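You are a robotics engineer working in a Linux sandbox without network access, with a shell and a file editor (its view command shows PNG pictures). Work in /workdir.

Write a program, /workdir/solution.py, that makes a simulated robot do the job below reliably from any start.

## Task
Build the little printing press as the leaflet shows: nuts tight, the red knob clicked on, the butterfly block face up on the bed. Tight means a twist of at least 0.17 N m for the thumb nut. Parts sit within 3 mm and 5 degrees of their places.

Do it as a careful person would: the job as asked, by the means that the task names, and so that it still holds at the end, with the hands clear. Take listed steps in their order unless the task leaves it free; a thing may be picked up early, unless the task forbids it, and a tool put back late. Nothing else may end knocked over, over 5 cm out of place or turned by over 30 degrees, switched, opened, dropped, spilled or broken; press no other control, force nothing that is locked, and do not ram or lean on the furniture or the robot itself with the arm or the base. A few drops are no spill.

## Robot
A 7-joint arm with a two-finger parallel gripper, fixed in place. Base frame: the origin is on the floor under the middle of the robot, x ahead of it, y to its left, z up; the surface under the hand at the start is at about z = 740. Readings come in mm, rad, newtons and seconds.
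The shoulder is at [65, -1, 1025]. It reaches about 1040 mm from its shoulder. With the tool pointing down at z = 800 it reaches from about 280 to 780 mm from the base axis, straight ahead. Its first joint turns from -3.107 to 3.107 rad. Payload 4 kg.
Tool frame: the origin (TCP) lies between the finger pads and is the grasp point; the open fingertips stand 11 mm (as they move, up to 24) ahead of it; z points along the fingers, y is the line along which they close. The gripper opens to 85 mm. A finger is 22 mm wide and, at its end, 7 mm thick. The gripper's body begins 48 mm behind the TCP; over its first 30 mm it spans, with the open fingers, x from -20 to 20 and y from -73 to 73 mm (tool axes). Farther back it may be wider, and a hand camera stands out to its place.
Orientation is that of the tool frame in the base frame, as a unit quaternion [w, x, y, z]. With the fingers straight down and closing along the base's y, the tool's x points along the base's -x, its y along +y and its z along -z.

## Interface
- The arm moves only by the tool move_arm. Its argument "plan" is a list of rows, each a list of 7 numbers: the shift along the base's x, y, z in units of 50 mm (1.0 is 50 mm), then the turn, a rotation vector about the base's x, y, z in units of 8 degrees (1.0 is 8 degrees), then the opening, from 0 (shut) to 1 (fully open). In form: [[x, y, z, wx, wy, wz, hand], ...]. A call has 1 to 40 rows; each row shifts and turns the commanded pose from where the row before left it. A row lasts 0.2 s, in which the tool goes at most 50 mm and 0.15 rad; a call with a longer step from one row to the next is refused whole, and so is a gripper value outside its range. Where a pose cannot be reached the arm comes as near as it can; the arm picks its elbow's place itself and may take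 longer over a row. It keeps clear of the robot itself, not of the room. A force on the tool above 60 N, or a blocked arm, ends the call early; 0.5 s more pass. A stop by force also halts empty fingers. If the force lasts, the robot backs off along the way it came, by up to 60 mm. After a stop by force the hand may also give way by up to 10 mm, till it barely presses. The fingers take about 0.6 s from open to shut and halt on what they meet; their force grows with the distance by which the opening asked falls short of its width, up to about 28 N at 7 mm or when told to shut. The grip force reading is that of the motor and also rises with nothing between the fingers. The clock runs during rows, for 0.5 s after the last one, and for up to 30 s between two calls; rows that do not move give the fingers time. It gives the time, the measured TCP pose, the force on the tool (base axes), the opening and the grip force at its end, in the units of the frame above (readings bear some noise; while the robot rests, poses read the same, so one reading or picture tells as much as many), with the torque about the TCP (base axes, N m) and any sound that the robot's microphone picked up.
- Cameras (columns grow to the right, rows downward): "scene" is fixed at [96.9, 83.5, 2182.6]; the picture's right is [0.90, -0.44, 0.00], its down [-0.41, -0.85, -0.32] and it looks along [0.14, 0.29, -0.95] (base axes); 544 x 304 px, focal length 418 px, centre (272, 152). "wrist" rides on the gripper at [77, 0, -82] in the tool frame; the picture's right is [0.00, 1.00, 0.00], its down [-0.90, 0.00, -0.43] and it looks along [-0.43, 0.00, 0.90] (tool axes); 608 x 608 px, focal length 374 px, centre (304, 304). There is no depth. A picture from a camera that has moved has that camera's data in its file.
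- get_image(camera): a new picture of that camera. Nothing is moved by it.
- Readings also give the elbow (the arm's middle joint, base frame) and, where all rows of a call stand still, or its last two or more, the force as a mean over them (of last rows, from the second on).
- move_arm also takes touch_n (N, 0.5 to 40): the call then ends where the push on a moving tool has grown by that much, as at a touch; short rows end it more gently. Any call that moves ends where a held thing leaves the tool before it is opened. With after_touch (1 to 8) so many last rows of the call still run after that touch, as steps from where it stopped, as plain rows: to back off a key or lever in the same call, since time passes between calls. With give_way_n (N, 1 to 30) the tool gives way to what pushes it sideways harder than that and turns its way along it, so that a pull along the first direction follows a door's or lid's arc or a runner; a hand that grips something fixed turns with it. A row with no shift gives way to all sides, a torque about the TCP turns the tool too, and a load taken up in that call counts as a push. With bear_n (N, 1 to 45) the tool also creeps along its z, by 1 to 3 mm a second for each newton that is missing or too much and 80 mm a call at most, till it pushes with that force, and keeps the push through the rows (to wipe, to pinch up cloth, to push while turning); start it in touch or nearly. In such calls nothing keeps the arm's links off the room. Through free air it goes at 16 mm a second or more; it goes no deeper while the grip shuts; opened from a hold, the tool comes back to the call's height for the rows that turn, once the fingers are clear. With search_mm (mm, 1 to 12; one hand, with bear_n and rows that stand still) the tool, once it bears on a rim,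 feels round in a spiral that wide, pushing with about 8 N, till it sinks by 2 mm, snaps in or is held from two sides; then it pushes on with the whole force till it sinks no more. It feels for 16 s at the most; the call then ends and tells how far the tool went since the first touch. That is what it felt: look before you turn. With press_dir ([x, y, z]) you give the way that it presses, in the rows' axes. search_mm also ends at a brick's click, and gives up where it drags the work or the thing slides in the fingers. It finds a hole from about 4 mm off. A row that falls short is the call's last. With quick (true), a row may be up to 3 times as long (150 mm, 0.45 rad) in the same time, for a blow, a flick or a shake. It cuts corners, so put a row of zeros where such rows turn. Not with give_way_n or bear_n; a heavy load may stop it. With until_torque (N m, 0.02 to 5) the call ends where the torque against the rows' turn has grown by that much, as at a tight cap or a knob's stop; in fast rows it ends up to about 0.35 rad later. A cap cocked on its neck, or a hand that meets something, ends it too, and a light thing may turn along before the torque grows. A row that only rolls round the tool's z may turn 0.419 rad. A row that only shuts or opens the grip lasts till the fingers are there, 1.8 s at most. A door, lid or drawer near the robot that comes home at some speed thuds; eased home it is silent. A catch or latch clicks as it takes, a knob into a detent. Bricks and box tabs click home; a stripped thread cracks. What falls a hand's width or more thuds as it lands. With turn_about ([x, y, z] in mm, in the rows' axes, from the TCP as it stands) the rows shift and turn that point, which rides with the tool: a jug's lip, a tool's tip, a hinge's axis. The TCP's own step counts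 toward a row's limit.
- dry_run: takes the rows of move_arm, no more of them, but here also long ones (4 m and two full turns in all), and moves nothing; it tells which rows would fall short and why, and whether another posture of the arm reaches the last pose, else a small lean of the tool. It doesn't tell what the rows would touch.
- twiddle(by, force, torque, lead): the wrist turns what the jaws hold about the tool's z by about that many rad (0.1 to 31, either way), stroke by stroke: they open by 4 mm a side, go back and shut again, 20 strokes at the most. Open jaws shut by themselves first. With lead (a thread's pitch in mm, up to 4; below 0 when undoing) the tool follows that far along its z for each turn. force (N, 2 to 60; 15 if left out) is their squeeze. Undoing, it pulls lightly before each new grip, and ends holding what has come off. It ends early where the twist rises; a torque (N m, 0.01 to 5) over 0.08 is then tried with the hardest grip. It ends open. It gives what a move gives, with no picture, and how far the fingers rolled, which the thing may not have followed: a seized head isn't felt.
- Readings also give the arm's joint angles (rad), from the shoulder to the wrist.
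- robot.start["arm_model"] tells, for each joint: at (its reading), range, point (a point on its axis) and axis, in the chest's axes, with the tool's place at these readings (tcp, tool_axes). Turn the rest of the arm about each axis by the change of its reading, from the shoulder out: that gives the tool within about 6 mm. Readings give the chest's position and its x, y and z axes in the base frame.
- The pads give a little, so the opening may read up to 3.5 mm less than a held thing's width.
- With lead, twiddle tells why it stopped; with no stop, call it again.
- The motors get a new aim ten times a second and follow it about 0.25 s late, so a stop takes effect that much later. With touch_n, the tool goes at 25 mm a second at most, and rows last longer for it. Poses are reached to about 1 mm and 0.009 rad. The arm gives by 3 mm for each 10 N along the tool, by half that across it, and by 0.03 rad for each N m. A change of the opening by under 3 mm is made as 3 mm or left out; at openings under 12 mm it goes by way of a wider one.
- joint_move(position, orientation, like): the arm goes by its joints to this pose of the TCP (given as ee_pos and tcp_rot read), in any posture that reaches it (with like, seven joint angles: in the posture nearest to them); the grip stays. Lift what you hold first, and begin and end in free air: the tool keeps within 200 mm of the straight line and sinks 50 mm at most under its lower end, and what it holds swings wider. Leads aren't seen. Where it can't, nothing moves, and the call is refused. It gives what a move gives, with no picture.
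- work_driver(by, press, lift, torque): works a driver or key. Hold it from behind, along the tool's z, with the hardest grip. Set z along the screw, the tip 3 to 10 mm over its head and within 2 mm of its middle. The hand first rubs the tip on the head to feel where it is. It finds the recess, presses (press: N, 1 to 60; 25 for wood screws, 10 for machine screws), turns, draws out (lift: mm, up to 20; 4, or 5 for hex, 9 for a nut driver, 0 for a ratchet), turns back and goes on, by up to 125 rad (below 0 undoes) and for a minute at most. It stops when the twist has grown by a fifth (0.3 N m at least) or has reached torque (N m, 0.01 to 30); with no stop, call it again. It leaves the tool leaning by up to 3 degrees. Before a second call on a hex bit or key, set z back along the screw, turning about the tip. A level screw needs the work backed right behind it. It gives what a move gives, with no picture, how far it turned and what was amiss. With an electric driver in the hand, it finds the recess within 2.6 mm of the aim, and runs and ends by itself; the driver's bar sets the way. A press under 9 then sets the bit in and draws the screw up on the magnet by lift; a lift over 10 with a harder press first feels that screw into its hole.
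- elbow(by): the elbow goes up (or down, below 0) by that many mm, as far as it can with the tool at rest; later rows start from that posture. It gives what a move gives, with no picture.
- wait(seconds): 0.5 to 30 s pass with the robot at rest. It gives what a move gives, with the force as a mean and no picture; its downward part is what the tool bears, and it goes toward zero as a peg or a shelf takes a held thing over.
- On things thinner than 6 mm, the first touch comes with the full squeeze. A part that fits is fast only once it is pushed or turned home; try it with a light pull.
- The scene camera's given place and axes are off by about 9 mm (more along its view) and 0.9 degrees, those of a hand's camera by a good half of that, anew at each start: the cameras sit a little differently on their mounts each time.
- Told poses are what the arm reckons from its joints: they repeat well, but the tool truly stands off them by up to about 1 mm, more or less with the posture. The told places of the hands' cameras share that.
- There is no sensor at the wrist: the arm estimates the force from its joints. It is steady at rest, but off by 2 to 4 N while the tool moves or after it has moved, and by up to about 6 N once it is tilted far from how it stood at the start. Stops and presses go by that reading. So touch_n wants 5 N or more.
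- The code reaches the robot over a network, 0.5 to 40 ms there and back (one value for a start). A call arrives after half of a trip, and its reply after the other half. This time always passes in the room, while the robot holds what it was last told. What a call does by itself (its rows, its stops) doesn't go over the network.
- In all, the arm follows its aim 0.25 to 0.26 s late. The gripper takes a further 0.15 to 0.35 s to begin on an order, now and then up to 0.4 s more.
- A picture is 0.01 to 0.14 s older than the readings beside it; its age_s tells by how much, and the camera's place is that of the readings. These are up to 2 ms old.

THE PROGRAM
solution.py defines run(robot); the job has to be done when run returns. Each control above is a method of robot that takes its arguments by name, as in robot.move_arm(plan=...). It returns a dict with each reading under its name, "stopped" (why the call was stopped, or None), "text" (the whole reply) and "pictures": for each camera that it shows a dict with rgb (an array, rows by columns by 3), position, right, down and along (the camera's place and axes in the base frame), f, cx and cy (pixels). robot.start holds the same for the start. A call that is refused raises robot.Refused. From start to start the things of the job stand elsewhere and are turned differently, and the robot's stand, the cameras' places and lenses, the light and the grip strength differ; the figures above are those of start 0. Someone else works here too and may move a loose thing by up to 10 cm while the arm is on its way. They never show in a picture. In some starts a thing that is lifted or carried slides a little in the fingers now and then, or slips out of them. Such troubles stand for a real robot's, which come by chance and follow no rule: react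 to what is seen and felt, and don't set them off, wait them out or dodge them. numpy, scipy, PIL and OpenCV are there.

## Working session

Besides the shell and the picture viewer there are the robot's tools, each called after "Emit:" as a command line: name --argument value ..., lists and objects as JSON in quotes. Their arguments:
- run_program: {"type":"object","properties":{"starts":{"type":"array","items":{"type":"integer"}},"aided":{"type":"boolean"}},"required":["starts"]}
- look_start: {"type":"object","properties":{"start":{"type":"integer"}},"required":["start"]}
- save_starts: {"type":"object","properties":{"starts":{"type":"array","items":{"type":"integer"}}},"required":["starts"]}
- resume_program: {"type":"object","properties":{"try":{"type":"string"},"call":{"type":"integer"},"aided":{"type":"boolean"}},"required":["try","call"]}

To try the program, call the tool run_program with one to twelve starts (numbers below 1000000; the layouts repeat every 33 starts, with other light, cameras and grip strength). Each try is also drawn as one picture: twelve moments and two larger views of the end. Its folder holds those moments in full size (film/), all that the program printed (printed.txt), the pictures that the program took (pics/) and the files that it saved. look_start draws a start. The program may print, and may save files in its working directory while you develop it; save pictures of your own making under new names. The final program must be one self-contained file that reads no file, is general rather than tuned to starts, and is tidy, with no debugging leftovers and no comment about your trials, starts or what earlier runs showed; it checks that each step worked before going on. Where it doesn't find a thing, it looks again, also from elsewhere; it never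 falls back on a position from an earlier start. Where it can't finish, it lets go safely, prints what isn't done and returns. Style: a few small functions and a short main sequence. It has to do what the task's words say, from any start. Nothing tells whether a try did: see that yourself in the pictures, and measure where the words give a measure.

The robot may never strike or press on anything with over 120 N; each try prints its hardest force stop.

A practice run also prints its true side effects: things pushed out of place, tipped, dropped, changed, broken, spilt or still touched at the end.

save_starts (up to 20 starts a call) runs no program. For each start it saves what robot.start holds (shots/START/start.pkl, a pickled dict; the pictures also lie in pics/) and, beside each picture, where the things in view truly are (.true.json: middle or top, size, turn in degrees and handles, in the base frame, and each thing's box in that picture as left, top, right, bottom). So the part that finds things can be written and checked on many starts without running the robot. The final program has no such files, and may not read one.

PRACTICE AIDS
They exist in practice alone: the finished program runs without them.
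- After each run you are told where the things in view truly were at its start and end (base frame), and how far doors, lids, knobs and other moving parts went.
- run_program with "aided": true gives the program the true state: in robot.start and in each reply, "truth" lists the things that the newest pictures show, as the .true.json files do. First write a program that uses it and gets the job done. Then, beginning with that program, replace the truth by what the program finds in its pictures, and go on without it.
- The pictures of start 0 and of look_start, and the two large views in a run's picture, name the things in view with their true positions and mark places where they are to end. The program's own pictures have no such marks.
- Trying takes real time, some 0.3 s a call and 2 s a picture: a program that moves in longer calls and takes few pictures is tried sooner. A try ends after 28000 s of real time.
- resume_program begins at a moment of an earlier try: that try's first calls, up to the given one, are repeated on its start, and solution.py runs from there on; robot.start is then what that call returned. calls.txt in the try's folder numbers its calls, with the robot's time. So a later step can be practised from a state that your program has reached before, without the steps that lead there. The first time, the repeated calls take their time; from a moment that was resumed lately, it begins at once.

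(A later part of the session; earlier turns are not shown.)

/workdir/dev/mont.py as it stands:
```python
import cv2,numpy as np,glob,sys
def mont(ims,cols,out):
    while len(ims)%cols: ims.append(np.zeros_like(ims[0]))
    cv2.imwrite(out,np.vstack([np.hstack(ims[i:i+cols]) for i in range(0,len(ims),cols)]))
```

```bash
cd /workdir && cat src/60_plan.py src/80_main.py
```

```text
# ---------------------------------------------------------------- choosing grasps

FACES = np.r_[np.eye(3), -np.eye(3)]


def back(tool, distance):
    return tool @ pose(-Z * distance)


def opening_for(width):
    return min(width + 14, 85)


def within_reach(tool):
    return tool[2, 2] < -0.45 and reachable(tool) and reachable(back(tool, 45))


def strain(tool):
    """Grows as the wrist comes near the end of its roll, or near lying straight."""
    _, _, flex, roll = posture(tool)
    return abs(roll) / 60 + max(30 - flex, 0) / 5


def leeway(cell, thing, tool, width):
    """How much room the hand has, up to 6 mm, to come in open and to shut there; below zero where it can't."""
    if not within_reach(tool) or cell.room(tool, width, thing, 1) < 0.8:
        return -1
    others = cell.bodies(thing) + cell.leaflet + cell.ground[2:]
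    return min(clearance(hand(opening_for(width)), back(tool, d), others, 7.5) for d in (0, 20, 45)) - 1.5


def way_in(kind, base):
    """The direction from which a part goes into its place."""
    return base[:3, 0] if kind is KNOB else Z


def ways_to_build(kind, grip, goal):
    """The poses in which the part fills its place and that the arm reaches with this grasp."""
    hover = pose(way_in(kind, goal) * (kind.entry + 20))
    targets = [goal @ spin for spin in kind.spins]
    return [T for T in targets if within_reach(T @ grip) and reachable(hover @ T @ grip)]


def plan_build(cell, thing, T, goal):
    """The best grasp that takes the part from the pose T into its place, and the pose that it gets there."""
    kind, options = thing.kind, []
    for grip in kind.grasps if T[2, 2] > 0.995 else ():
        targets = ways_to_build(kind, grip, goal)
        room = leeway(cell, thing, T @ grip, kind.grip) if targets else -1
        if room > 0:
            options += [(strain(U @ grip) + strain(T @ grip) / 2 - 30 * U[2, 2] - room, grip, U) for U in targets]
    for _, grip, target in sorted(options, key=lambda option: option[0]):
        if cell.room(target @ grip, kind.grip + 6, thing, 1) > -0.5:
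            return grip, target
    return None


def free_spots(cell, thing):
    """The places on the board with most room round them, at an easy reach."""
    points = apply(cell.board, grid(np.arange(-400, 401, 5), np.arange(-175, 176, 5), 0))
    rise = relief(points, cell.ground + cell.bodies(thing))[..., 2] - BOARD_TOP
    gap, wide = (5 * cv2.distanceTransform(np.uint8(flat), cv2.DIST_L2, 5) for flat in (abs(rise) < 1, rise < 45))
    stretch = abs(norm((points - SHOULDER)[..., :2], axis=2) - 520)
    score = np.minimum(gap, wide - 30).clip(max=70) - stretch / 20 - np.maximum(stretch - 140, 0)
    score[gap < thing.kind.size / 3] = -999
    for _ in range(5):
        best = points.reshape(-1, 3)[score.argmax()]
        score[norm(points - best, axis=2) < 50] = -999
        yield best


def places(cell, thing, grip, width, rest):
    """Free places at which the hand can leave the part lying as in the pose `rest`."""
    for at, yaw in product(free_spots(cell, thing), sorted(range(-180, 180, 30), key=abs)):
        T = pose(at, Z * (bearing(at) + yaw - heading((rest @ grip)[:3, 0]))) @ rest
        if (within_reach(T @ grip) and clearance(thing.kind.shape, T, cell.bodies(thing) + cell.ground[2:], 15) >= 15
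                and leeway(cell, thing, T @ grip, width) > 4):
            yield T


def pinches(kind, T):
    """The grasps within reach for a part that lies in the pose T, each with its width and its drawbacks."""
    up = T[2, :3]
    for (point, closing, width), side, lean in product(kind.pinches, SIDES, range(-60, 61, 5)):
        approach = apply(pose(turn=closing * lean), unit(closing * (up @ closing) - up))
        if abs(up @ closing) < 0.45 and within_reach(T @ grasp(point, closing * side, approach, width, 0)):
            cost = (lean / 20) ** 2 + 10 * abs(up @ closing) + norm(point) / 10 + 3 * (width != kind.grip)
            for depth, aside in product((12, 8, 5, 3, 1, -1), (0, -3, 3, -6, 6)):
                grip = grasp(point, closing * side, approach, width, depth) @ pose(X * aside)
                yield grip, width, cost + abs(aside) / 3 + 0.8 * max(6 - depth, 0)


def fits(kind, grip, width):
    """Whether only the pads touch the part in this grasp."""
    return clearance(jaws(width + 5), back(grip, -5), [(kind.shape, np.eye(4))], 2) > 1.5


def grounded(kind, T, level):
    return pose(Z * (level - apply(T, kind.shape.corners)[:, 2].min())) @ T


def settled(kind, T):
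    """The pose in which a part comes to lie that is let go on the board in the pose T."""
    up = max(FACES, key=lambda up: T[2, :3] @ up)
    return upright(kind, grounded(kind, nudge(T, np.r_[O, swing(T[:3, :3] @ up, Z)]), BOARD_TOP))


def ways_to_lay(kind, grip, width, least):
    """Poses more upright than `least` in which this grasp can leave the part on level ground, with their drawbacks."""
    for flat in (resting(kind, up, 0, O) for up in FACES if up[2] > least):
        closing, approach = (flat @ grip)[:3, 1:3].T
        tilt = np.clip(angle(approach, -Z) - 25, 0, kind.tips * (flat[2, 2] > 0.9))
        if abs(closing[2]) < 0.1 and angle(approach, -Z) - tilt < 63:
            rest = grounded(kind, pose(turn=unit(swing(approach, -Z)) * tilt) @ flat, 0)
            drop = max(1.2 - apply(rest @ grip, hand(width).corners)[:, 2].min(), 0)
            if drop < 3.5:
                yield pose(Z * drop) @ rest, drop + (angle(rest[:3, :3] @ grip[:3, 2], -Z) / 25) ** 2 - 100 * flat[2, 2]


def shifts(cell, thing, T, least):
    """Grasps that lift the part from the pose T, with poses to lay it down in that are more upright than `least`."""
    kind, ground = thing.kind, relief(T[:3, 3] + lattice(15, 15, 15), cell.ground[:2])[:, 2].min()
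    options = [(cost + more, grip, width, rest) for grip, width, cost in pinches(kind, T)
               if apply(T @ grip, jaws(width).corners)[:, 2].min() > ground + 1
               for rest, more in ways_to_lay(kind, grip, width, least)]
    tried = []
    for _, grip, width, rest in sorted(options, key=lambda option: option[0]):
        turns = np.r_[grip[:3, 1:3], rest[:3, 1:3]]
        if not any(np.allclose(turns, old) for old in tried):
            if fits(kind, grip, width) and leeway(cell, thing, T @ grip, width) > 0:
                tried.append(turns)
                yield grip, width, rest


def plan_shift(cell, thing, T, goal, least=-2):
    """A grasp, its width, and a free place to set the part down at, from where it can be righted or built in."""
    for grip, width, rest in islice(shifts(cell, thing, T, least), 12):
        for place in islice(places(cell, thing, grip, width, rest), 16):
            lying = settled(thing.kind, place)
            if plan_build(cell, thing, lying, goal) or plan_shift(cell, thing, lying, goal, lying[2, 2] + 0.5):
                return grip, width, place
    return None


def plan_drag(cell, thing):
    """The shut hand's pose on top of a part, and the way to slide the part that gives it most room."""
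    shape, T, others = thing.kind.shape, thing.T, cell.bodies(thing) + cell.leaflet + cell.ground[2:]

    def gain(way):
        at = apply(inv(cell.board), T[:3, 3] + way)
        gaps = np.array([clearance(shape, pose(way * k) @ T, others, 30) for k in (0.1, 0.3, 0.6, 1)])
        return (gaps.sum() + 3 * gaps.min() + min(apart(pose(way) @ T, cell.base.T), 200) / 5
                - 3 * norm((at - at.clip(BOARD.low + 30, BOARD.high - 30))[:2]))
    ways = sorted((pose(turn=Z * a)[:3, 0] * 50 for a in range(0, 360, 15)), key=gain, reverse=True)
    tops = relief(apply(T, [point for point, _, _ in thing.kind.pinches]), [(shape, T)])
    leans, turns = (0, 15, -15, 30, 45), (0, 45, -45, 90, -90, 135, -135)
    for way, lean, top, turn in product(ways[:5], leans, tops[tops[:, 2] > 1], turns):
        tool = back(pose(top) @ down(bearing(top) + turn, lean), fingertip(0))
        path = (pose(Z * 30) @ tool, tool, pose(way) @ tool)
        if all(within_reach(U) and cell.room(U, 0, thing, 2) > 1.5 for U in path):
            return tool, way
    raise Trouble(f"the {thing.kind.name} can't be taken")
# ---------------------------------------------------------------- the main sequence

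TURNS = (0, 35, -35, 15, -15)


def prepare(cell):
    """Finds the base and the parts; where that fails, looks again with the hand turned."""
    for turn in TURNS:
        with suppress(Trouble, cell.robot.Refused):
            views = cell.explore(turn)
            cell.base.T = front(cell, views)
            return cell.take_stock(views)
    raise Trouble("the base wasn't found")


def persist(cell, kind, at):
    """Does a step; after a mishap, frees the hand, looks the table over, and does it again."""
    for turn in (None, *TURNS, *TURNS):
        save_state(cell, len(cell.things) - len(cell.loose()))
        try:
            if turn is not None:
                put_back(cell)
                cell.survey(turn)
            return build(cell, kind, at)
        except (Trouble, cell.robot.Refused) as trouble:
            why = str(trouble)
            note("TROUBLE", kind.name, why)
    raise Trouble(why)


def inspect(cell):
    """Looks at the finished press and reports any part that is out of its place."""
    views = [cell.look(apply(cell.base.T, Z * 80), 250, turn) for turn in (-60, 0, 60)]
    see_base(cell, views)
    for thing in cell.things:
        if not in_place(cell, thing, views) and not seated(cell, thing):
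            print(f"Not sure: a {thing.kind.name} isn't seen in its place.")


def run(robot):
    cell, steps = Cell(robot), list(STEPS)
    try:
        prepare(cell)
        while steps:
            persist(cell, *steps[0])
            steps.pop(0)
        inspect(cell)
    except (Trouble, robot.Refused) as trouble:
        print(f"Stopped: {trouble}. Not done:", ", ".join(kind.name for kind, _ in steps) or "the last look")
        with suppress(Trouble, robot.Refused):
            put_back(cell)
    with suppress(Trouble, robot.Refused):
        cell.arm.follow([cell.raised(cell.arm.aim, CRUISE + 60)])
```

```bash
cd /workdir && cat src/70_skills.py
```

```text
# ---------------------------------------------------------------- taking and placing

THREAD = 5.8  # mm that a nut runs down, one for each turn
SNUG, TIGHT = 0.18, 0.3  # N m


class Hold:
    """A part in the fingers: its width there, its pose T in the tool's frame, and the two poses at the taking."""

    def __init__(self, thing, width, T):
        self.thing, self.kind, self.width, self.T = thing, thing.kind, width, T
        self.source, self.tool = thing.T, thing.T @ inv(T)


def levelled(cell, thing, T, quality, views):
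    """The pose set exactly level and on the ground, where the part lies so."""
    kind, up = thing.kind, max(FACES, key=lambda up: T[2, :3] @ up)
    tilt, found = swing(T[:3, :3] @ up, Z), 0
    level = nudge(T, np.r_[O, tilt])
    lying = grounded(kind, level, relief(T[:3, 3], cell.ground[:2])[2])
    if apart(level, lying) < 5:
        level, found = fit(kind.shape, lying, views, LEVEL, (3, 2, 1.5, 1), cell.bodies(thing))
    note("levelled", round(norm(tilt)), round(quality, 2), round(found, 2))
    if kind is FRAME and up[2] < 1 or norm(tilt) > (18 if found > quality - 0.05 else 5):
        return T
    return pose(level[:3, 3], cell.board[:3, :3]) if kind is NUT and up[2] > 0 else level


def examine(cell, thing):
    """Looks at a part from close by, from two sides: at the knob from both its faces, to see which has the hub."""
    kind, spot, others = thing.kind, thing.T[:3, 3], cell.bodies(thing)
    sides = [(heading(thing.T[:3, 0] * s) - bearing(spot), -10) if kind is KNOB else (50 * s, 0) for s in SIDES]
    views = [cell.look(spot, 160 + kind.size, *side) for side in sides]
    if angle(*(view.T[:3, 3] - spot for view in views)) < 18:
        views.append(cell.look(spot, 160 + kind.size, 0, 50))
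    rivals = {t.kind for t in cell.loose() if t.kind.colours[0] == kind.colours[0]}
    seen = [t for rival in rivals for t in locate(rival, spot, views, cell.ground, others)]
    seen.append(sighting(kind, *fit(kind.shape, thing.T, views, LOOSE, covers=others), views))
    best = max(seen, key=lambda t: t.merit)
    note("examine", kind.name, best.kind.name, round(best.quality, 2), round(best.merit), np.round(offset(thing.T, best.T)[:3], 1), round(angle(best.T[:3, 2], Z)))
    if best.kind is not kind or best.quality < 0.5 or best.merit < max(30, kind.size * 0.6):
        raise Trouble(f"the {kind.name} is no longer where it was")
    seen = [sighting(kind, *fit(kind.shape, best.T @ turn, views, LOOSE, covers=others), views)
            for turn in kind.likenesses]
    note("likenesses", sorted({(round(t.merit), round(angle(t.T[:3, 2], best.T[:3, 2]) / 90), round(angle(t.T[:3, 0], best.T[:3, 0]) / 90)) for t in seen})[::-1][:6])
    best = max(seen, key=lambda t: t.merit)
    thing.T = levelled(cell, thing, cell.topside(kind, best.T), best.quality, views)


def seize(cell, thing, grip, width):
    """Grasps the part, after a last look at it, unless the press is in the way of that."""
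    arm, kind = cell.arm, thing.kind
    cell.travel(back(thing.T @ grip, 45), opening_for(width))
    spread = (3, 3, 0.02, 0.02, 0.02, 0.02 if kind is NUT else 3)
    lengthways = apply(pose(turn=Z * heading((thing.T @ grip)[:3, 0])), lattice(kind.size // 2, 0, 1))
    view = cell.snap()
    if len(view.outline(kind.shape, thing.T, cell.bodies(thing))) > 25:
        T, quality = seek(kind.shape, [thing.T], lengthways, [view], spread, cell.bodies(thing))
        note("last look", round(quality, 2), np.round(offset(thing.T, T), 1))
        if quality < 0.4 or apart(T, thing.T) > 8:
            raise Trouble(f"the {kind.name} is no longer where it was")
        thing.T = T
    tool = thing.T @ grip
    arm.follow([back(tool, 42)], step=13)
    blocked = arm.push(42 * tool[:3, 2], 8) and apart(arm.T, tool) > 2
    if blocked or not -4.5 < arm.grip(0) - width < 2.5:
        note("opening", arm.reply["opening"], blocked, np.round(offset(tool, arm.T), 1))
        arm.grip(opening_for(width))
        arm.follow([back(tool, 45)], step=13)
        raise Trouble(f"the fingers missed the {kind.name}")
    cell.hold = Hold(thing, width, nudge(inv(grip), offset(inv(grip), inv(arm.T) @ thing.T) * (1, 0, 1, 0, 1, 0)))


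def take(cell, thing, grip, width):
    """Grasps the part and lifts it gently."""
    seize(cell, thing, grip, width)
    if cell.arm.push(Z * 25, 16):
        release(cell)
        raise Trouble(f"the {thing.kind.name} is stuck")


def release(cell):
    """Lets go, and draws the hand back along its fingers."""
    arm, hold = cell.arm, cell.hold
    hold.thing.T, cell.hold = arm.T @ hold.T, None
    arm.grip(hold.width + 6)
    arm.follow([back(arm.aim, 45)], step=13, rest=1)


def doubt(T, U):
    """By how much a picture has to speak for a slide from the pose T to U before it is believed."""
    return max(0.1, norm(offset(T, U)[3:]) / 80)


def see_held(hold, view):
    """Finds how the part sits in the fingers: as it was grasped, unless a slide explains the picture clearly better."""
    shape, T = hold.kind.shape, view.tool @ hold.T
    kept = fit(shape, T, [view], (2, 0.3, 0.02, 0.2, 0.02, 0.2), (4, 3, 2, 1.5, 1, 1), frame=view.tool)
    pivot = view.tool @ pose(Z * (fingertip(hold.width) - 6))
    poses = [pivot @ pose(turn=Y * a) @ inv(pivot) @ T for a in range(-24, 25, 2)]
    moves = lattice(max(9, hold.kind.size // 3), 0, 1, np.arange(-3, 15)) @ view.tool[:3, :3].T
    slides = [seek(shape, some, moves, [view], (3, 0.3, 3, 0.2, 3, 0.2), frame=view.tool)
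              for some in (poses[:8], poses[8:-8], poses[-8:])]
    slid = max(slides, key=lambda slide: slide[1] - doubt(T, slide[0]))
    U, quality = slid if slid[1] > kept[1] + doubt(T, slid[0]) else kept
    note("held", "SLID" * (U is slid[0]), *[f"{q:.2f} {np.round(offset(hold.T, inv(view.tool) @ V)[[0, 2, 4]], 1)}" for V, q in (kept, slid)])
    hold.thing.T, hold.T = U, inv(view.tool) @ U
    return quality


def usable(cell, tool):
    """Whether the hand can get there with what it holds."""
    span, _, flex, _ = posture(tool)
    return span < 728 and flex < 115 and cell.room(tool, cell.hold.width, cell.hold.thing, 1) > -1


def set_down(cell, T, tool):
    """Leaves the held part in the pose T; where it has slid too far for that, with the tool in its planned pose."""
    arm, hold = cell.arm, cell.hold
    cell.travel(pose(Z * 40) @ tool)
    see_held(hold, cell.snap())
    arm.follow([pose(Z * 30) @ (T @ inv(hold.T) if usable(cell, T @ inv(hold.T)) else tool)], step=13)
    arm.push(Z * -30.5, 6)
    release(cell)


def put_back(cell):
    """Takes what is still in the fingers back to where it came from."""
    if cell.hold and cell.hold.thing.place is not None:
        release(cell)
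    if cell.hold and cell.holds():
        set_down(cell, cell.hold.source, cell.hold.tool)
    cell.hold = None


def shift(cell, thing, goal):
    """Lifts a part and sets it down where it is easier to take; tells whether there was a way to."""
    plan = plan_shift(cell, thing, thing.T, goal)
    if plan:
        grip, width, T = plan
        note("shift", thing.kind.name, width, round(angle(T[:3, 2], Z)), round(angle((thing.T @ grip)[:3, 2], -Z)), round(angle((T @ grip)[:3, 2], -Z)))
        take(cell, thing, grip, width)
        set_down(cell, T, T @ grip)
        thing.T = settled(thing.kind, thing.T)
    return bool(plan)


def drag(cell, thing):
    """Slides a part that no grasp reaches into the open, with the shut fingers on top of it."""
    arm, (tool, way) = cell.arm, plan_drag(cell, thing)
    cell.travel(pose(Z * 25) @ tool)
    note("drag", thing.kind.name, np.round(way), round(angle(tool[:3, 2], -Z)))
    if arm.push(Z * -30, 6):
        note("touch", np.round(offset(tool, arm.T)[:3], 1))
        arm.wipe(way)
        note("wiped", np.round(offset(tool, arm.T)[:3], 1), arm.reply["contact_force"], arm.reply["stopped"])
        thing.T = pose(way) @ thing.T
    arm.shift(Z * 30)


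def fetch(cell, kind, at):
    """Takes such a part by a grasp that will put it in its place, and gives that place.

    Where need be, the part is first turned or brought nearer, a neighbour is moved away, or the part is slid clear.
    """
    goal, moved = cell.base.T @ pose(at), []
    part = min((t for t in cell.loose() if t.kind is kind), key=lambda t: apart(t.T, goal), default=None)
    for _ in range(7 if part else 0):
        moved = moved or [part]
        neighbours = [t for t in cell.loose()
                      if t not in moved and clearance(t.kind.shape, t.T, solids([part]), 22) < 22]
        for thing in [part] + neighbours:
            examine(cell, thing)
            plan = thing.kind is kind and plan_build(cell, thing, thing.T, goal)
            if plan:
                take(cell, thing, plan[0], kind.grip)
                return inv(cell.base.T) @ plan[1]
            if shift(cell, thing, goal if thing.kind is kind else cell.base.T @ pose(dict(STEPS)[thing.kind])):
                moved.append(thing)
                break
        else:
            drag(cell, part)
    raise Trouble(f"the {kind.name} can't be taken" if part else f"no {kind.name} was found")


# ---------------------------------------------------------------- building the press


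def see_base(cell, views, site=None):
    """Fits the base anew, best near the site."""
    spread = (4, 4, 0.02, 0.01, 0.01, 0.5)
    T, quality = fit(BASE.shape, cell.base.T, views, spread, covers=cell.bodies(cell.base), focus=site)
    note("base", round(quality, 2), np.round(offset(cell.base.T, T)[[0, 1, 5]], 1))
    if quality < 0.4:
        raise Trouble("the base is no longer where it was")
    cell.set_base(T)


def guide_for(cell, kind, place):
    """The built-in part that a bearing or the knob has to fit."""
    guides = [t for t in cell.things if t.kind is {BEARING: FRAME, KNOB: DRIVE}.get(kind)]
    return min(guides, key=lambda t: apart(t.place, place), default=None)


def see_stub(cell, place):
    """Finds the end of the drive roller, which the knob will hide."""
    roller, site = guide_for(cell, KNOB, place), (cell.base.T @ place)[:3, 3]
    views = [cell.look(site, 190, heading(cell.base.T[:3, 0]) - bearing(site) + turn) for turn in (-35, 35)]
    see_base(cell, views)
    spread = (1, 1, 1, 0.01, 0.01, 0.01)
    roller.T, _ = fit(DRIVE.shape, cell.base.T @ roller.place, views, spread, covers=cell.bodies(roller), focus=site)
    note("stub", np.round(offset(roller.place, inv(cell.base.T) @ roller.T), 1))


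def sight(cell, place):
    """From a picture of the held part and the press: the tool's pose with the part in its place."""
    view, hold, kind = cell.snap(), cell.hold, cell.hold.kind
    if not cell.holds() or see_held(hold, view) < 0.4:
        raise Trouble(f"the {kind.name} has slipped")
    mouth = (cell.base.T @ place)[:3, 3] + Z * (kind.entry + kind.shape.low[2]) * (kind is not KNOB)
    see_base(cell, [view], mouth)
    goal, guide = cell.base.T @ place, guide_for(cell, kind, place)
    if guide:
        nominal = cell.base.T @ guide.place
        if kind is BEARING:
            spread = (1, 1, 0.02, 0.02, 0.02, 1)
            guide.T, _ = fit(FRAME.shape, nominal, [view], spread, covers=cell.bodies(guide), focus=goal[:3, 3])
        goal = guide.T @ inv(nominal) @ goal
    if not usable(cell, goal @ inv(hold.T)):
        raise Trouble(f"the {kind.name} sits badly in the fingers")
    return goal @ inv(hold.T)


def work_in(arm, kind, tool, way):
    """Pushes the held part in; where it catches, presses a little or feels for the hole. Gives the way still left."""
    def left():
        return way @ offset(tool, arm.T)[:3]
    for _ in range(5):
        arm.push(way * -(left() + 1), 7)
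        note("insert", kind.name, _, round(left(), 1), np.round(offset(tool, arm.T), 1), arm.reply["contact_force"], arm.heard)
        caught = left()
        if caught < kind.seat:
            break
        arm.push(way * -3.5, 10)
        note("press", round(caught - left(), 1))
        if left() > caught - 2:
            arm.feel(-way)
    return left()


def click_on(arm, tool, way):
    """Pushes the knob home till it is heard to snap, and draws the roller back to its middle."""
    for force in (12, 18, 25):
        if not arm.heard:
            arm.push(way * -(2 + force / 3), force)
            note("push", force, round(way @ offset(tool, arm.T)[:3], 1), arm.reply["contact_force"], arm.heard)
    arm.follow([tool], step=2)
    note("pull", round(way @ offset(tool, arm.T)[:3], 1), arm.reply["contact_force"], arm.heard)
    return "snap" in arm.heard and "pop" not in arm.heard


def insert(cell, place):
    """Brings the held part into its place. A nut that sinks past the thread is upside down and comes out again."""
    arm, hold, kind = cell.arm, cell.hold, cell.hold.kind
    way = way_in(kind, cell.base.T)
    cell.travel(pose(way * (kind.entry + 20)) @ cell.base.T @ place @ inv(hold.T))
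    tool = sight(cell, place)
    arm.follow([pose(way * (kind.entry + 5)) @ tool], step=5, rest=1)
    arm.heard = ""
    with suppress(Trouble):
        left = work_in(arm, kind, tool, way)
        if kind is NUT and left < THREAD / 2:
            hold.T, hold.source = hold.T @ OVER, hold.source @ OVER
        elif left < kind.seat and (kind is not KNOB or click_on(arm, tool, way)):
            return
    note("out", arm.reply["stopped"])
    arm.follow([pose(way * (kind.entry + 10)) @ tool], step=8)
    raise Trouble(f"the {kind.name} doesn't go into its place")


def tighten(cell, nut):
    """Runs a nut down its thread till it is snug, and gives it a short last pull, which may end in a slip."""
    arm, left = cell.arm, THREAD
    site = nut.place[:3, 3] + Z * (fingertip(NUT.grip) - 4)
    over = apply(cell.base.T, site + Z * 45)
    cell.travel(pose(over) @ down(bearing(over)), NUT.grip + 8)
    see_base(cell, [cell.snap()], nut.T[:3, 3])
    at = apply(cell.base.T, site)
    for _ in range(12):
        turn, snug = arm.screw(at + Z * np.clip(left, 0, 2.6), np.clip(2 * np.pi * left + 3, 6, 11), SNUG)
        left = 0 if snug else left - turn / (2 * np.pi)
        if snug and (arm.screw(at, 0.7, TIGHT)[1] or turn < 0.2):
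            return arm.follow([back(arm.aim, 45)], step=13)
    raise Trouble("a thumb nut doesn't come tight")


def centre(cell, bed):
    """Slides the bed along its supports till it is seen to lie in the middle."""
    ends = [grasp(Y * 86 * s, X * side, -Z, BED.grip, 2) for s in SIDES for side in SIDES]
    for _ in range(3):
        views = [cell.look(bed.T[:3, 3], 260, turn) for turn in (-50, 50)]
        see_base(cell, views)
        goal = cell.base.T @ bed.place
        bed.T, quality = seek(BED.shape, [goal], lattice(0, 30, 1) @ goal[:3, :3].T, views, LEVEL, cell.bodies(bed))
        miss = goal[:3, 1] * (goal[:3, 1] @ offset(bed.T, goal)[:3])
        grips = [grip for grip in ends if leeway(cell, bed, bed.T @ grip, BED.grip) > 0]
        note("centre", np.round(offset(bed.place, inv(cell.base.T) @ bed.T), 1), round(quality, 2), len(grips))
        if norm(miss) < 1.2 or quality < 0.5 or not grips:
            return
        seize(cell, bed, min(grips, key=lambda grip: strain(bed.T @ grip)), BED.grip)
        cell.arm.shift(miss)
        release(cell)


def misfit(kind, T, goal):
    """How far any corner of the part is from where it belongs."""
    corners = kind.shape.corners if kind.axis is None else np.outer(kind.shape.corners @ kind.axis, kind.axis)
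    return norm(apply(T, corners) - apply(goal, corners), axis=1).max()


def in_place(cell, thing, views, play=0):
    """Whether the pictures show the part in its place, or up to `play` above it."""
    kind, goal = thing.kind, cell.base.T @ thing.place
    for U in (pose(Z * z) @ goal for z in range(0, play + 1, 3)):
        T, quality = fit(kind.shape, U, views, (2, 2, 0.7, 1.5, 1.5, 2), covers=cell.bodies(thing))
        note("SEATED", kind.name, np.round(offset(thing.place, inv(cell.base.T) @ T), 1), round(quality, 2), round(misfit(kind, T, U), 1))
        if quality > (0.46 if kind is NUT else 0.57) and misfit(kind, T, U) < 3.5:
            return True
    return False


def seated(cell, thing, play=0):
    """Whether the part is seen in its place from one side or another."""
    thing.T = cell.base.T @ thing.place
    for turn in (0, 60, -60):
        views = [cell.look(thing.T[:3, 3], 230, turn)]
        see_base(cell, views, thing.T[:3, 3])
        if in_place(cell, thing, views, play):
            return True
    return False


def dropped_in(cell, place):
    """Whether the part left the fingers right over its place, so that it may have fallen into it."""
    miss = offset(cell.arm.T @ cell.hold.T, cell.base.T @ place)[:2]
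    return not cell.holds() and cell.hold.kind is not KNOB and norm(miss) < 20


def build(cell, kind, at):
    """One step of the leaflet, or what is left of it."""
    if not cell.built(at):
        if kind is KNOB:
            see_stub(cell, pose(at))
        place = fetch(cell, kind, at)
        try:
            insert(cell, place)
        except Trouble:
            if not dropped_in(cell, place):
                raise
        cell.hold.thing.place = place
        release(cell)
    thing = cell.built(at)
    if kind is BED:
        centre(cell, thing)
    if not seated(cell, thing, 6 * (kind is NUT)):
        thing.place = None
        raise Trouble(f"the {kind.name} doesn't sit in its place")
    if kind is NUT:
        tighten(cell, thing)


def front(cell, views):
    """The base serves either way round. The knob goes to the side with the yellow splash, if the arm reaches there."""
    def merit(T):
        splash = apply(T, grid(np.arange(45, 60), np.arange(-82, -70), 15.7))
        knobs = [T @ pose(dict(STEPS)[KNOB] + X * margin) for margin in (-6, 6)]
        return (all(any(ways_to_build(KNOB, grip, knob) for grip in KNOB.grasps) for knob in knobs)
                + mosaic(views, [painted(view, BRASS, cell.wood) for view in views], splash)[0].mean())
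    return max((cell.base.T @ turn for turn in BASE.turns), key=merit)
```

```bash
cd /workdir && cat src/30_arm.py && cat dev/rawcell.py dev/raw.py && nproc && free -g
```

```text
# ---------------------------------------------------------------- the arm

SHOULDER = np.array([60.0, 0.0, 1025.0])
UPPER_ARM, FOREARM, WRIST_TO_TCP = 420.8, 314.3, 309.5


class Trouble(Exception):
    """Something didn't go as planned."""


def bearing(point):
    return heading(point - SHOULDER)


def down(head, lean=0.0):
    """The tool pointing down with the camera's side towards `head`, the fingers leaning that way by `lean`."""
    return pose(turn=Z * head) @ pose(turn=X * 180) @ pose(turn=Y * lean)


def posture(T):
    """With the elbow up: the distance from shoulder to wrist, and the angles of the last three joints."""
    w = T[:3, 3] - WRIST_TO_TCP * T[:3, 2] - SHOULDER
    d, side = norm(w), unit(np.cross(Z, w))
    bend = np.arccos(np.clip((UPPER_ARM ** 2 + d ** 2 - FOREARM ** 2) / (2 * UPPER_ARM * d), -1, 1))
    forearm = unit(w - UPPER_ARM / d * (np.cos(bend) * w + np.sin(bend) * np.cross(w, side)))
    hinge = unit(np.cross(forearm, T[:3, 2]))
    return d, angle(hinge, side), angle(forearm, T[:3, 2]), heading((-hinge @ T[:3, 1], hinge @ T[:3, 0]))


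def reachable(T):
    span, twist, flex, roll = posture(T)
    return 250 < span < 723.5 and twist < 100 and 15 < flex < 110 and abs(roll) < 160


def polar(T):
    """Bearing, radius, height, tilt and roll: a straight line in these keeps the last joint off its stop."""
    local = pose(turn=-Z * bearing(T[:3, 3])) @ T
    tilt, roll = swing(-Z, local[:3, 2]), posture(T)[3]
    spin = heading((pose(turn=-tilt) @ local)[:3, 0])
    radius = norm((T[:3, 3] - SHOULDER)[:2])
    return np.r_[bearing(T[:3, 3]), radius, T[2, 3], tilt[:2], roll + (spin - roll + 180) % 360 - 180]


def arc(A, B):
    """Poses on a way from A to B that goes round the shoulder."""
    a, b = polar(A), polar(B)
    count = 1 + int(max(np.abs(b - a) / (4, 40, 40, 7, 7, 7)))
    return [pose((*SHOULDER[:2], 0), Z * c[0]) @ pose((c[1], 0, c[2]), (c[3], c[4], 0)) @ down(c[5])
            for c in np.linspace(a, b, count + 1)[1:]]


class Arm:
    """T is the tool's measured pose, aim the commanded one, from which the rows count."""

    def __init__(self, robot):
        self.robot, self.opening, self.heard = robot, 85.0, ""
        self.read(robot.start)
        self.aim = self.T

    def read(self, reply):
        self.reply, self.heard = reply, self.heard + str(reply.get("heard") or "")
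        self.T = pose(reply["ee_pos"], Rotation.from_quat(np.roll(reply["tcp_rot"], -1)).as_matrix())
        return reply

    def fail(self, why):
        self.aim = self.T
        raise Trouble(why)

    def send(self, steps, expected="as much as was asked", **options):
        """Runs the rows; tells whether the expected kind of stop ended them."""
        plan = [[*map(float, step / (50, 50, 50, 8, 8, 8)), float(self.opening) / 85] for step in steps]
        for i in range(0, len(plan), 40):
            reply = self.read(self.robot.move_arm(plan=plan[i:i + 40], **options))
            if "out of reach" in reply["text"] or reply["stopped"] and expected not in reply["stopped"]:
                self.fail(reply["stopped"] or "a pose is out of reach")
            if reply["stopped"]:
                return True
        return False

    def rows(self, path, step):
        """Cuts the way through the poses into rows of at most `step`, and takes the aim along."""
        for B in path:
            d, self.aim = offset(self.aim, B), B
            count = 1 + int(max(norm(d[:3]) / step, norm(d[3:]) / 8.4))
            yield from [d / count] * count

    def follow(self, path, step=40.0, rest=0):
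        """Moves through the poses in free air; where it ends off the last one, goes there from where it stands."""
        for _ in range(3):
            self.send([*self.rows(path, step)] + [np.zeros(6)] * rest)
            lag = offset(self.aim, self.T)
            if norm(lag[:3]) < (2.5 if rest else 6) and norm(lag[3:]) < 4:
                self.aim = nudge(self.aim, lag / 4)
                return
            note("LAG", np.round(lag, 1), rest)
            self.aim, path, step, rest = self.T if rest else self.aim, path[-1:], 10, 2
        self.fail("the arm didn't get to its aim")

    def shift(self, by, step=10):
        self.follow([pose(by) @ self.aim], step)

    def push(self, by, force):
        """Moves straight on till the tool meets the force; tells whether it did."""
        count = 1 + int(norm(by) / 40)
        touched = self.send([np.r_[by / count, O]] * count, touch_n=force)
        self.aim = pose(unit(by) * (unit(by) @ offset(self.aim, self.T)[:3]) if touched else by) @ self.aim
        return touched

    def feel(self, way):
        """Bears that way on a rim and feels round for the hole."""
        self.send([np.zeros(6)] * 3, expected="", bear_n=9, search_mm=3, press_dir=way.tolist())
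        self.aim = self.T

    def wipe(self, by):
        """Moves sideways while it bears down."""
        self.send([np.r_[by / 12, O]] * 12, expected="", bear_n=8, press_dir=[0, 0, -1])
        self.aim = self.T

    def grip(self, opening):
        self.opening = min(opening, 85)
        self.send([np.zeros(6)] * 3)
        return self.reply["opening"]

    def screw(self, at, by, torque):
        """Turns the nut there on and rolls the wrist back; gives the turn and whether the torque was reached."""
        self.follow([pose(at) @ down(heading(self.aim[:3, 0]))], step=8, rest=1)
        reply = self.read(self.robot.twiddle(by=float(by), lead=1, torque=torque))
        note("twiddle", round(by, 1), torque, reply["fingers rolled"], np.round(self.T[:3, 3] - at, 1), (reply["stopped"] or "")[:30], self.heard)
        self.aim, self.opening = self.T, reply["opening"]
        if self.opening < NUT.grip or norm(self.T[:3, 3] - at) > 6:
            self.fail("the fingers lost a thumb nut")
        rolls = np.linspace(0, np.degrees(0.8 - reply["joint angles"][6]), 4)[1:]
        self.follow([self.aim @ pose(turn=-Z * roll) for roll in rolls], rest=1)
        return reply["fingers rolled"], "torque" in (reply["stopped"] or "")

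    def wound(self):
        """Whether the arm has got into a posture in which a joint may run into its stop."""
        return abs(self.reply["joint angles"][2]) > 1.2 or abs(self.reply["joint angles"][4]) > 2.2

    def unwind(self, T):
        """Goes to a pose close by with the elbow up, where the arm finds a way to."""
        like = np.radians([bearing(T[:3, 3]), 20, 0, 85, 0, 80, posture(T)[3]])
        turn = np.roll(Rotation.from_matrix(T[:3, :3]).as_quat(), 1)
        with suppress(self.robot.Refused):
            self.read(self.robot.joint_move(position=T[:3, 3].tolist(), orientation=turn.tolist(), like=like.tolist()))
        self.aim = self.T
"""the cell of a clean run, rebuilt from its pictures"""
exec(open('/workdir/dev/rev.py').read())
import raw
class Raw:
    def __init__(s,name):
        s.name=name; s.tb=raw.table(name); s.ns=sorted(s.tb)
    def picture(s,n):
        f=s.tb[n][0][:-4]; p=dict(rgb=cv2.imread(f+'.png')[:,:,::-1].copy()); p.update(json.load(open(f+'.json'))); return p
    def view(s,n,skew=np.eye(4),opening=85):
        p=s.picture(n); v=View(p,skew,View(p).told@inv(MOUNT),opening); v.n=n; return v
    def cell(s):
        import os
        cell=Cell.__new__(Cell); cell.hold=None; cell.things=[]; cell.base=None; f=f'/tmp/cell_{s.name}.pkl'
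        if not os.path.exists(f):
            cell.set_board(guess_board([View(s.picture(1)),s.view(2)]))
            views=[s.view(n) for n in s.ns[2:19]]
            cell.set_board(find_board(cell.board,views[:10])); cell.wood=board_colour(cell.board,views[:10]); cell.leaflet=[(LEAFLET,find_leaflet(cell.board,views[:10]))]
            cell.base=cell.find_base(views[:10])
            level = resting(BASE, Z, heading(cell.base.T[:3, 0]), cell.base.T[:3, 3] * (1, 1, 0) + Z * BOARD_TOP)
            cell.base.T, quality = fit(BASE.shape, level, views, (20, 20, 0.01, 0.01, 0.01, 10), CLOSE_IN, mount=True)
            skew = inv(views[0].told) @ views[0].T
            cell.set_board(find_board(cell.board, views[:10])); leaf=find_leaflet(cell.board, views[:10])
            pickle.dump((skew,cell.board,front(cell,views),cell.wood,leaf),open(f,'wb'))
        cell.skew,board,T,cell.wood,leaf=pickle.load(open(f,'rb')); cell.set_board(board); cell.base=Thing(BASE,T); cell.leaflet=[(LEAFLET,leaf)]
        return cell
def build_in(cell,count):
    cell.things=[]
    for k,at in STEPS[:count]:
        cell.things.append(Thing(k,cell.base.T@pose(at))); cell.things[-1].place=pose(at)
"""raw.py RUN size cols n n n ... : pictures of a clean run by call number (a-b gives a range)"""
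import sys,glob,json;sys.path.insert(0,'/workdir/dev')
from mont import *
def table(run):
    d=glob.glob(f'/workdir/runs/{run}*')[0]
    calls=[l.split() for l in open(d+'/calls.txt')]
    ns=[(int(c[0]),float(c[1])) for c in calls if c[3]=='get_image']
    pics=sorted(glob.glob(d+'/pics/*.png'),key=lambda f:int(f.split('/')[-1].split('_')[0]))
    return dict(zip([n for n,t in ns[::-1]],zip(pics[::-1],[t for n,t in ns[::-1]])))
if __name__=='__main__':
    tb=table(sys.argv[1]); size=int(sys.argv[2]); ims=[]
    for a in sys.argv[4:]:
        lo,hi=(map(int,a.split('-')) if '-' in a else (int(a),int(a)))
        for n in sorted(tb):
            if lo<=n<=hi:
                im=cv2.resize(cv2.imread(tb[n][0]),(size,size),interpolation=cv2.INTER_AREA)
                for c,w in (((255,255,255),3),((0,0,0),1)): cv2.putText(im,f'{n} {tb[n][1]:.0f}s',(4,14),0,.45,c,w)
                ims.append(im)
    mont(ims,int(sys.argv[3]),'/workdir/pics/a.png')
2
               total        used        free      shared  buff/cache   available
Mem:               3           0           3           0           0           3
Swap:              0           0           0
```

```bash
cd /workdir && cat dev/rev.py && cat dev/t_all.py && python dev/raw.py 038_start328 400 3 768 772 666 684 716 820
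```

```text
"""review of a run: overlays of the logged fits"""
import sys,pickle,glob,json;sys.path.insert(0,'/workdir/dev')
from mont import *
for f in sorted(glob.glob('/workdir/src/*.py')): exec(open(f).read())
exec(open('/workdir/dev/hook.py').read().split('class Recorder')[0])
np.set_printoptions(suppress=True,precision=2,linewidth=200)
SH={n:k.shape for n,k in _ALL.items()}; SH['base']=BASE.shape
class Run:
    def __init__(s,name):
        s.dir=glob.glob(f'/workdir/runs/{name}*')[0]; s.log=pickle.load(open(s.dir+'/log.pkl','rb'))
        s.calls={c[0]:c for c in s.log['calls']}; s.fits=s.log['fits']
        pics=sorted(glob.glob(s.dir+'/pics/*_wrist.png'),key=lambda f:int(f.split('/')[-1].split('_')[0]))
        ns=[c[0] for c in s.log['calls'] if c[1]=='get_image' and c[2]['camera']=='wrist']
        s.ns=ns; s.pics=dict(zip(ns[::-1],pics[::-1])); s.pics[0]=pics[0]
    def picture(s,n):
        f=s.pics[n][:-4]
        j=json.load(open(f+'.json')); 
        p=dict(rgb=cv2.imread(f+'.png')[:,:,::-1].copy())
        p.update(j); return p
    def view(s,n,T=None,skew=np.eye(4)):
        op=[c[3]['opening'] for c in s.log['calls'] if c[0]<=n and 'opening' in c[3]]
        c=[c[3] for c in s.log['calls'] if c[0]<=n and 'ee_pos' in c[3]]
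        tool=pose(c[-1]["ee_pos"], Rotation.from_quat(np.roll(c[-1]["tcp_rot"], -1)).as_matrix()) if c else View(s.picture(n)).told@inv(MOUNT)
        v=View(s.picture(n),skew,tool,op[-1] if op else 85); v.n=n
        if T is not None: v.T=T
        return v
def draw(v,items,centre=None,half=150,size=500):
    c=np.array([304,304]) if centre is None else v.pixels(centre)
    k=size/(2*half); M=np.array([[k,0,size/2-k*c[0]],[0,k,size/2-k*c[1]]])
    im=cv2.warpAffine(np.uint8(v.image[:,:,::-1]),M,(size,size),flags=cv2.INTER_CUBIC)
    for i,(shape,T) in enumerate(items):
        idx=v.outline(shape,T,[o for j,o in enumerate(items) if j!=i])
        for p in v.pixels(apply(T,shape.points[idx])):
            q=M@np.r_[p,1]; cv2.circle(im,(int(q[0]*8),int(q[1]*8)),8,[(0,255,0),(255,0,255),(0,255,255),(255,255,0)][i%4],-1,cv2.LINE_AA,3)
    cv2.putText(im,str(getattr(v,'n','')),(4,16),0,.5,(255,255,255),2);cv2.putText(im,str(getattr(v,'n','')),(4,16),0,.5,(0,0,0),1)
    return im
def show(run,ns,half=150,size=500,cols=3,out='/workdir/pics/a.png',centre=True):
    ims=[]
    for n in ns:
        fs=[f for f in run.fits if any(m==n for m,_ in f[5])]
        if not fs: ims.append(draw(run.view(n),[],None,304,size)); continue
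        v=run.view(n,[T for m,T in fs[-1][5] if m==n][0])
        items=[(SH[f[1]],f[3]) for f in fs if f[1] in SH]
        c=[f[3][:3,3] for f in fs if f[1]!='base']
        ims.append(draw(v,items,c[0] if c and centre else None,half,size))
    mont(ims,cols,out)
def note(*a): print('   note',*a)
def cell_at(r,n):
    """the cell as it was at the last saved state before call n, with the later examinations put in"""
    s=[s for s in r.log['states'] if s['n']<n][-1]; cell=Cell.__new__(Cell); cell.hold=None
    cell.skew,cell.base,cell.wood,cell.leaflet=s['skew'],Thing(BASE,s['base']),s['wood'],[(LEAFLET,s['leaflet'])]; cell.set_board(s['board']); cell.things=[]
    for name,T,place in s['things']: cell.things.append(Thing(_ALL[name],T)); cell.things[-1].place=place
    for f in r.fits:
        if f[0] in('examine','levelled') and s['n']<f[5][0][0]<=n:
            t=min((t for t in cell.loose() if t.kind.name==f[1]),key=lambda t:apart(t.T,f[3])); t.T=upright(t.kind,f[3]); cell.last=t
    return cell
exec(open('/workdir/dev/rev.py').read())
from multiprocessing import Pool
import time
cv2.setNumThreads(1)
def note(*a): pass
def one(name):
    r=Run(name); k=0
    for l in r.log.get('notes',[]):
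        if ' found ' not in l or 'TROUBLE' in l: continue
        n=int(l.split()[0]); first=k==0; k+=1
        if k>int(sys.argv[2]): break
        cell=cell_at(r,n+first); t0=time.time()
        ns=[m for m in r.ns if m<=n][-17 if first else -10:]; views=[r.view(m,skew=cell.skew) for m in ns]; msg=[]
        if first:
            raw=[r.view(m) for m in ns[:10]]; T=cell.base.T; cell.base=None; b=cell.find_base(raw); cell.base=Thing(BASE,T)
            if apart(b.T,T)>15 or abs(b.T[:3,0]@T[:3,0])<.99: msg.append(('BASE',offset(T,b.T).round()))
        press=[cell.base]+[t for t in cell.things if t.place is not None]
        wanted=[k for k,at in STEPS if not cell.built(at)]
        found=find_parts(wanted,views,cell.wood,cell.area(press),cell.ground,cell.leaflet,press)
        tr={(t['name'],tuple(np.round(np.array(t['centre'])/8))):t for m,ts in r.log['truth'] if ns[0]<=m<=n for t in ts or []}
        tr=[t for t in tr.values() if t['name'] in KINDS_BY_NAME and all(norm(p.T[:3,3]-t['centre'])>10 for p in press[1:])]
        for t in tr:
            if not any(f.kind is KINDS_BY_NAME[t['name']] and norm(f.T[:3,3]-t['centre'])<12 for f in found): msg.append(('MISS',t['name'],apply(inv(cell.base.T),t['centre']).round().tolist(),t['tilt']))
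        for f in found:
            if not any(f.kind is KINDS_BY_NAME[t['name']] and norm(f.T[:3,3]-t['centre'])<12 for t in tr): msg.append(('FALSE',f.kind.name,apply(inv(cell.base.T),f.T[:3,3]).round().tolist(),round(f.quality,2),round(f.merit)))
        print(name,n,round(time.time()-t0),'unclear',[(f.kind.name,round(f.quality,2),round(f.merit)) for f in found if not f.clear],*msg,flush=True)
ds=[d.split('/')[-1] for d in sorted(glob.glob('/workdir/runs/'+sys.argv[1]+'*')) if glob.glob(d+'/log.pkl')]
Pool(2).map(one,ds,1)
```

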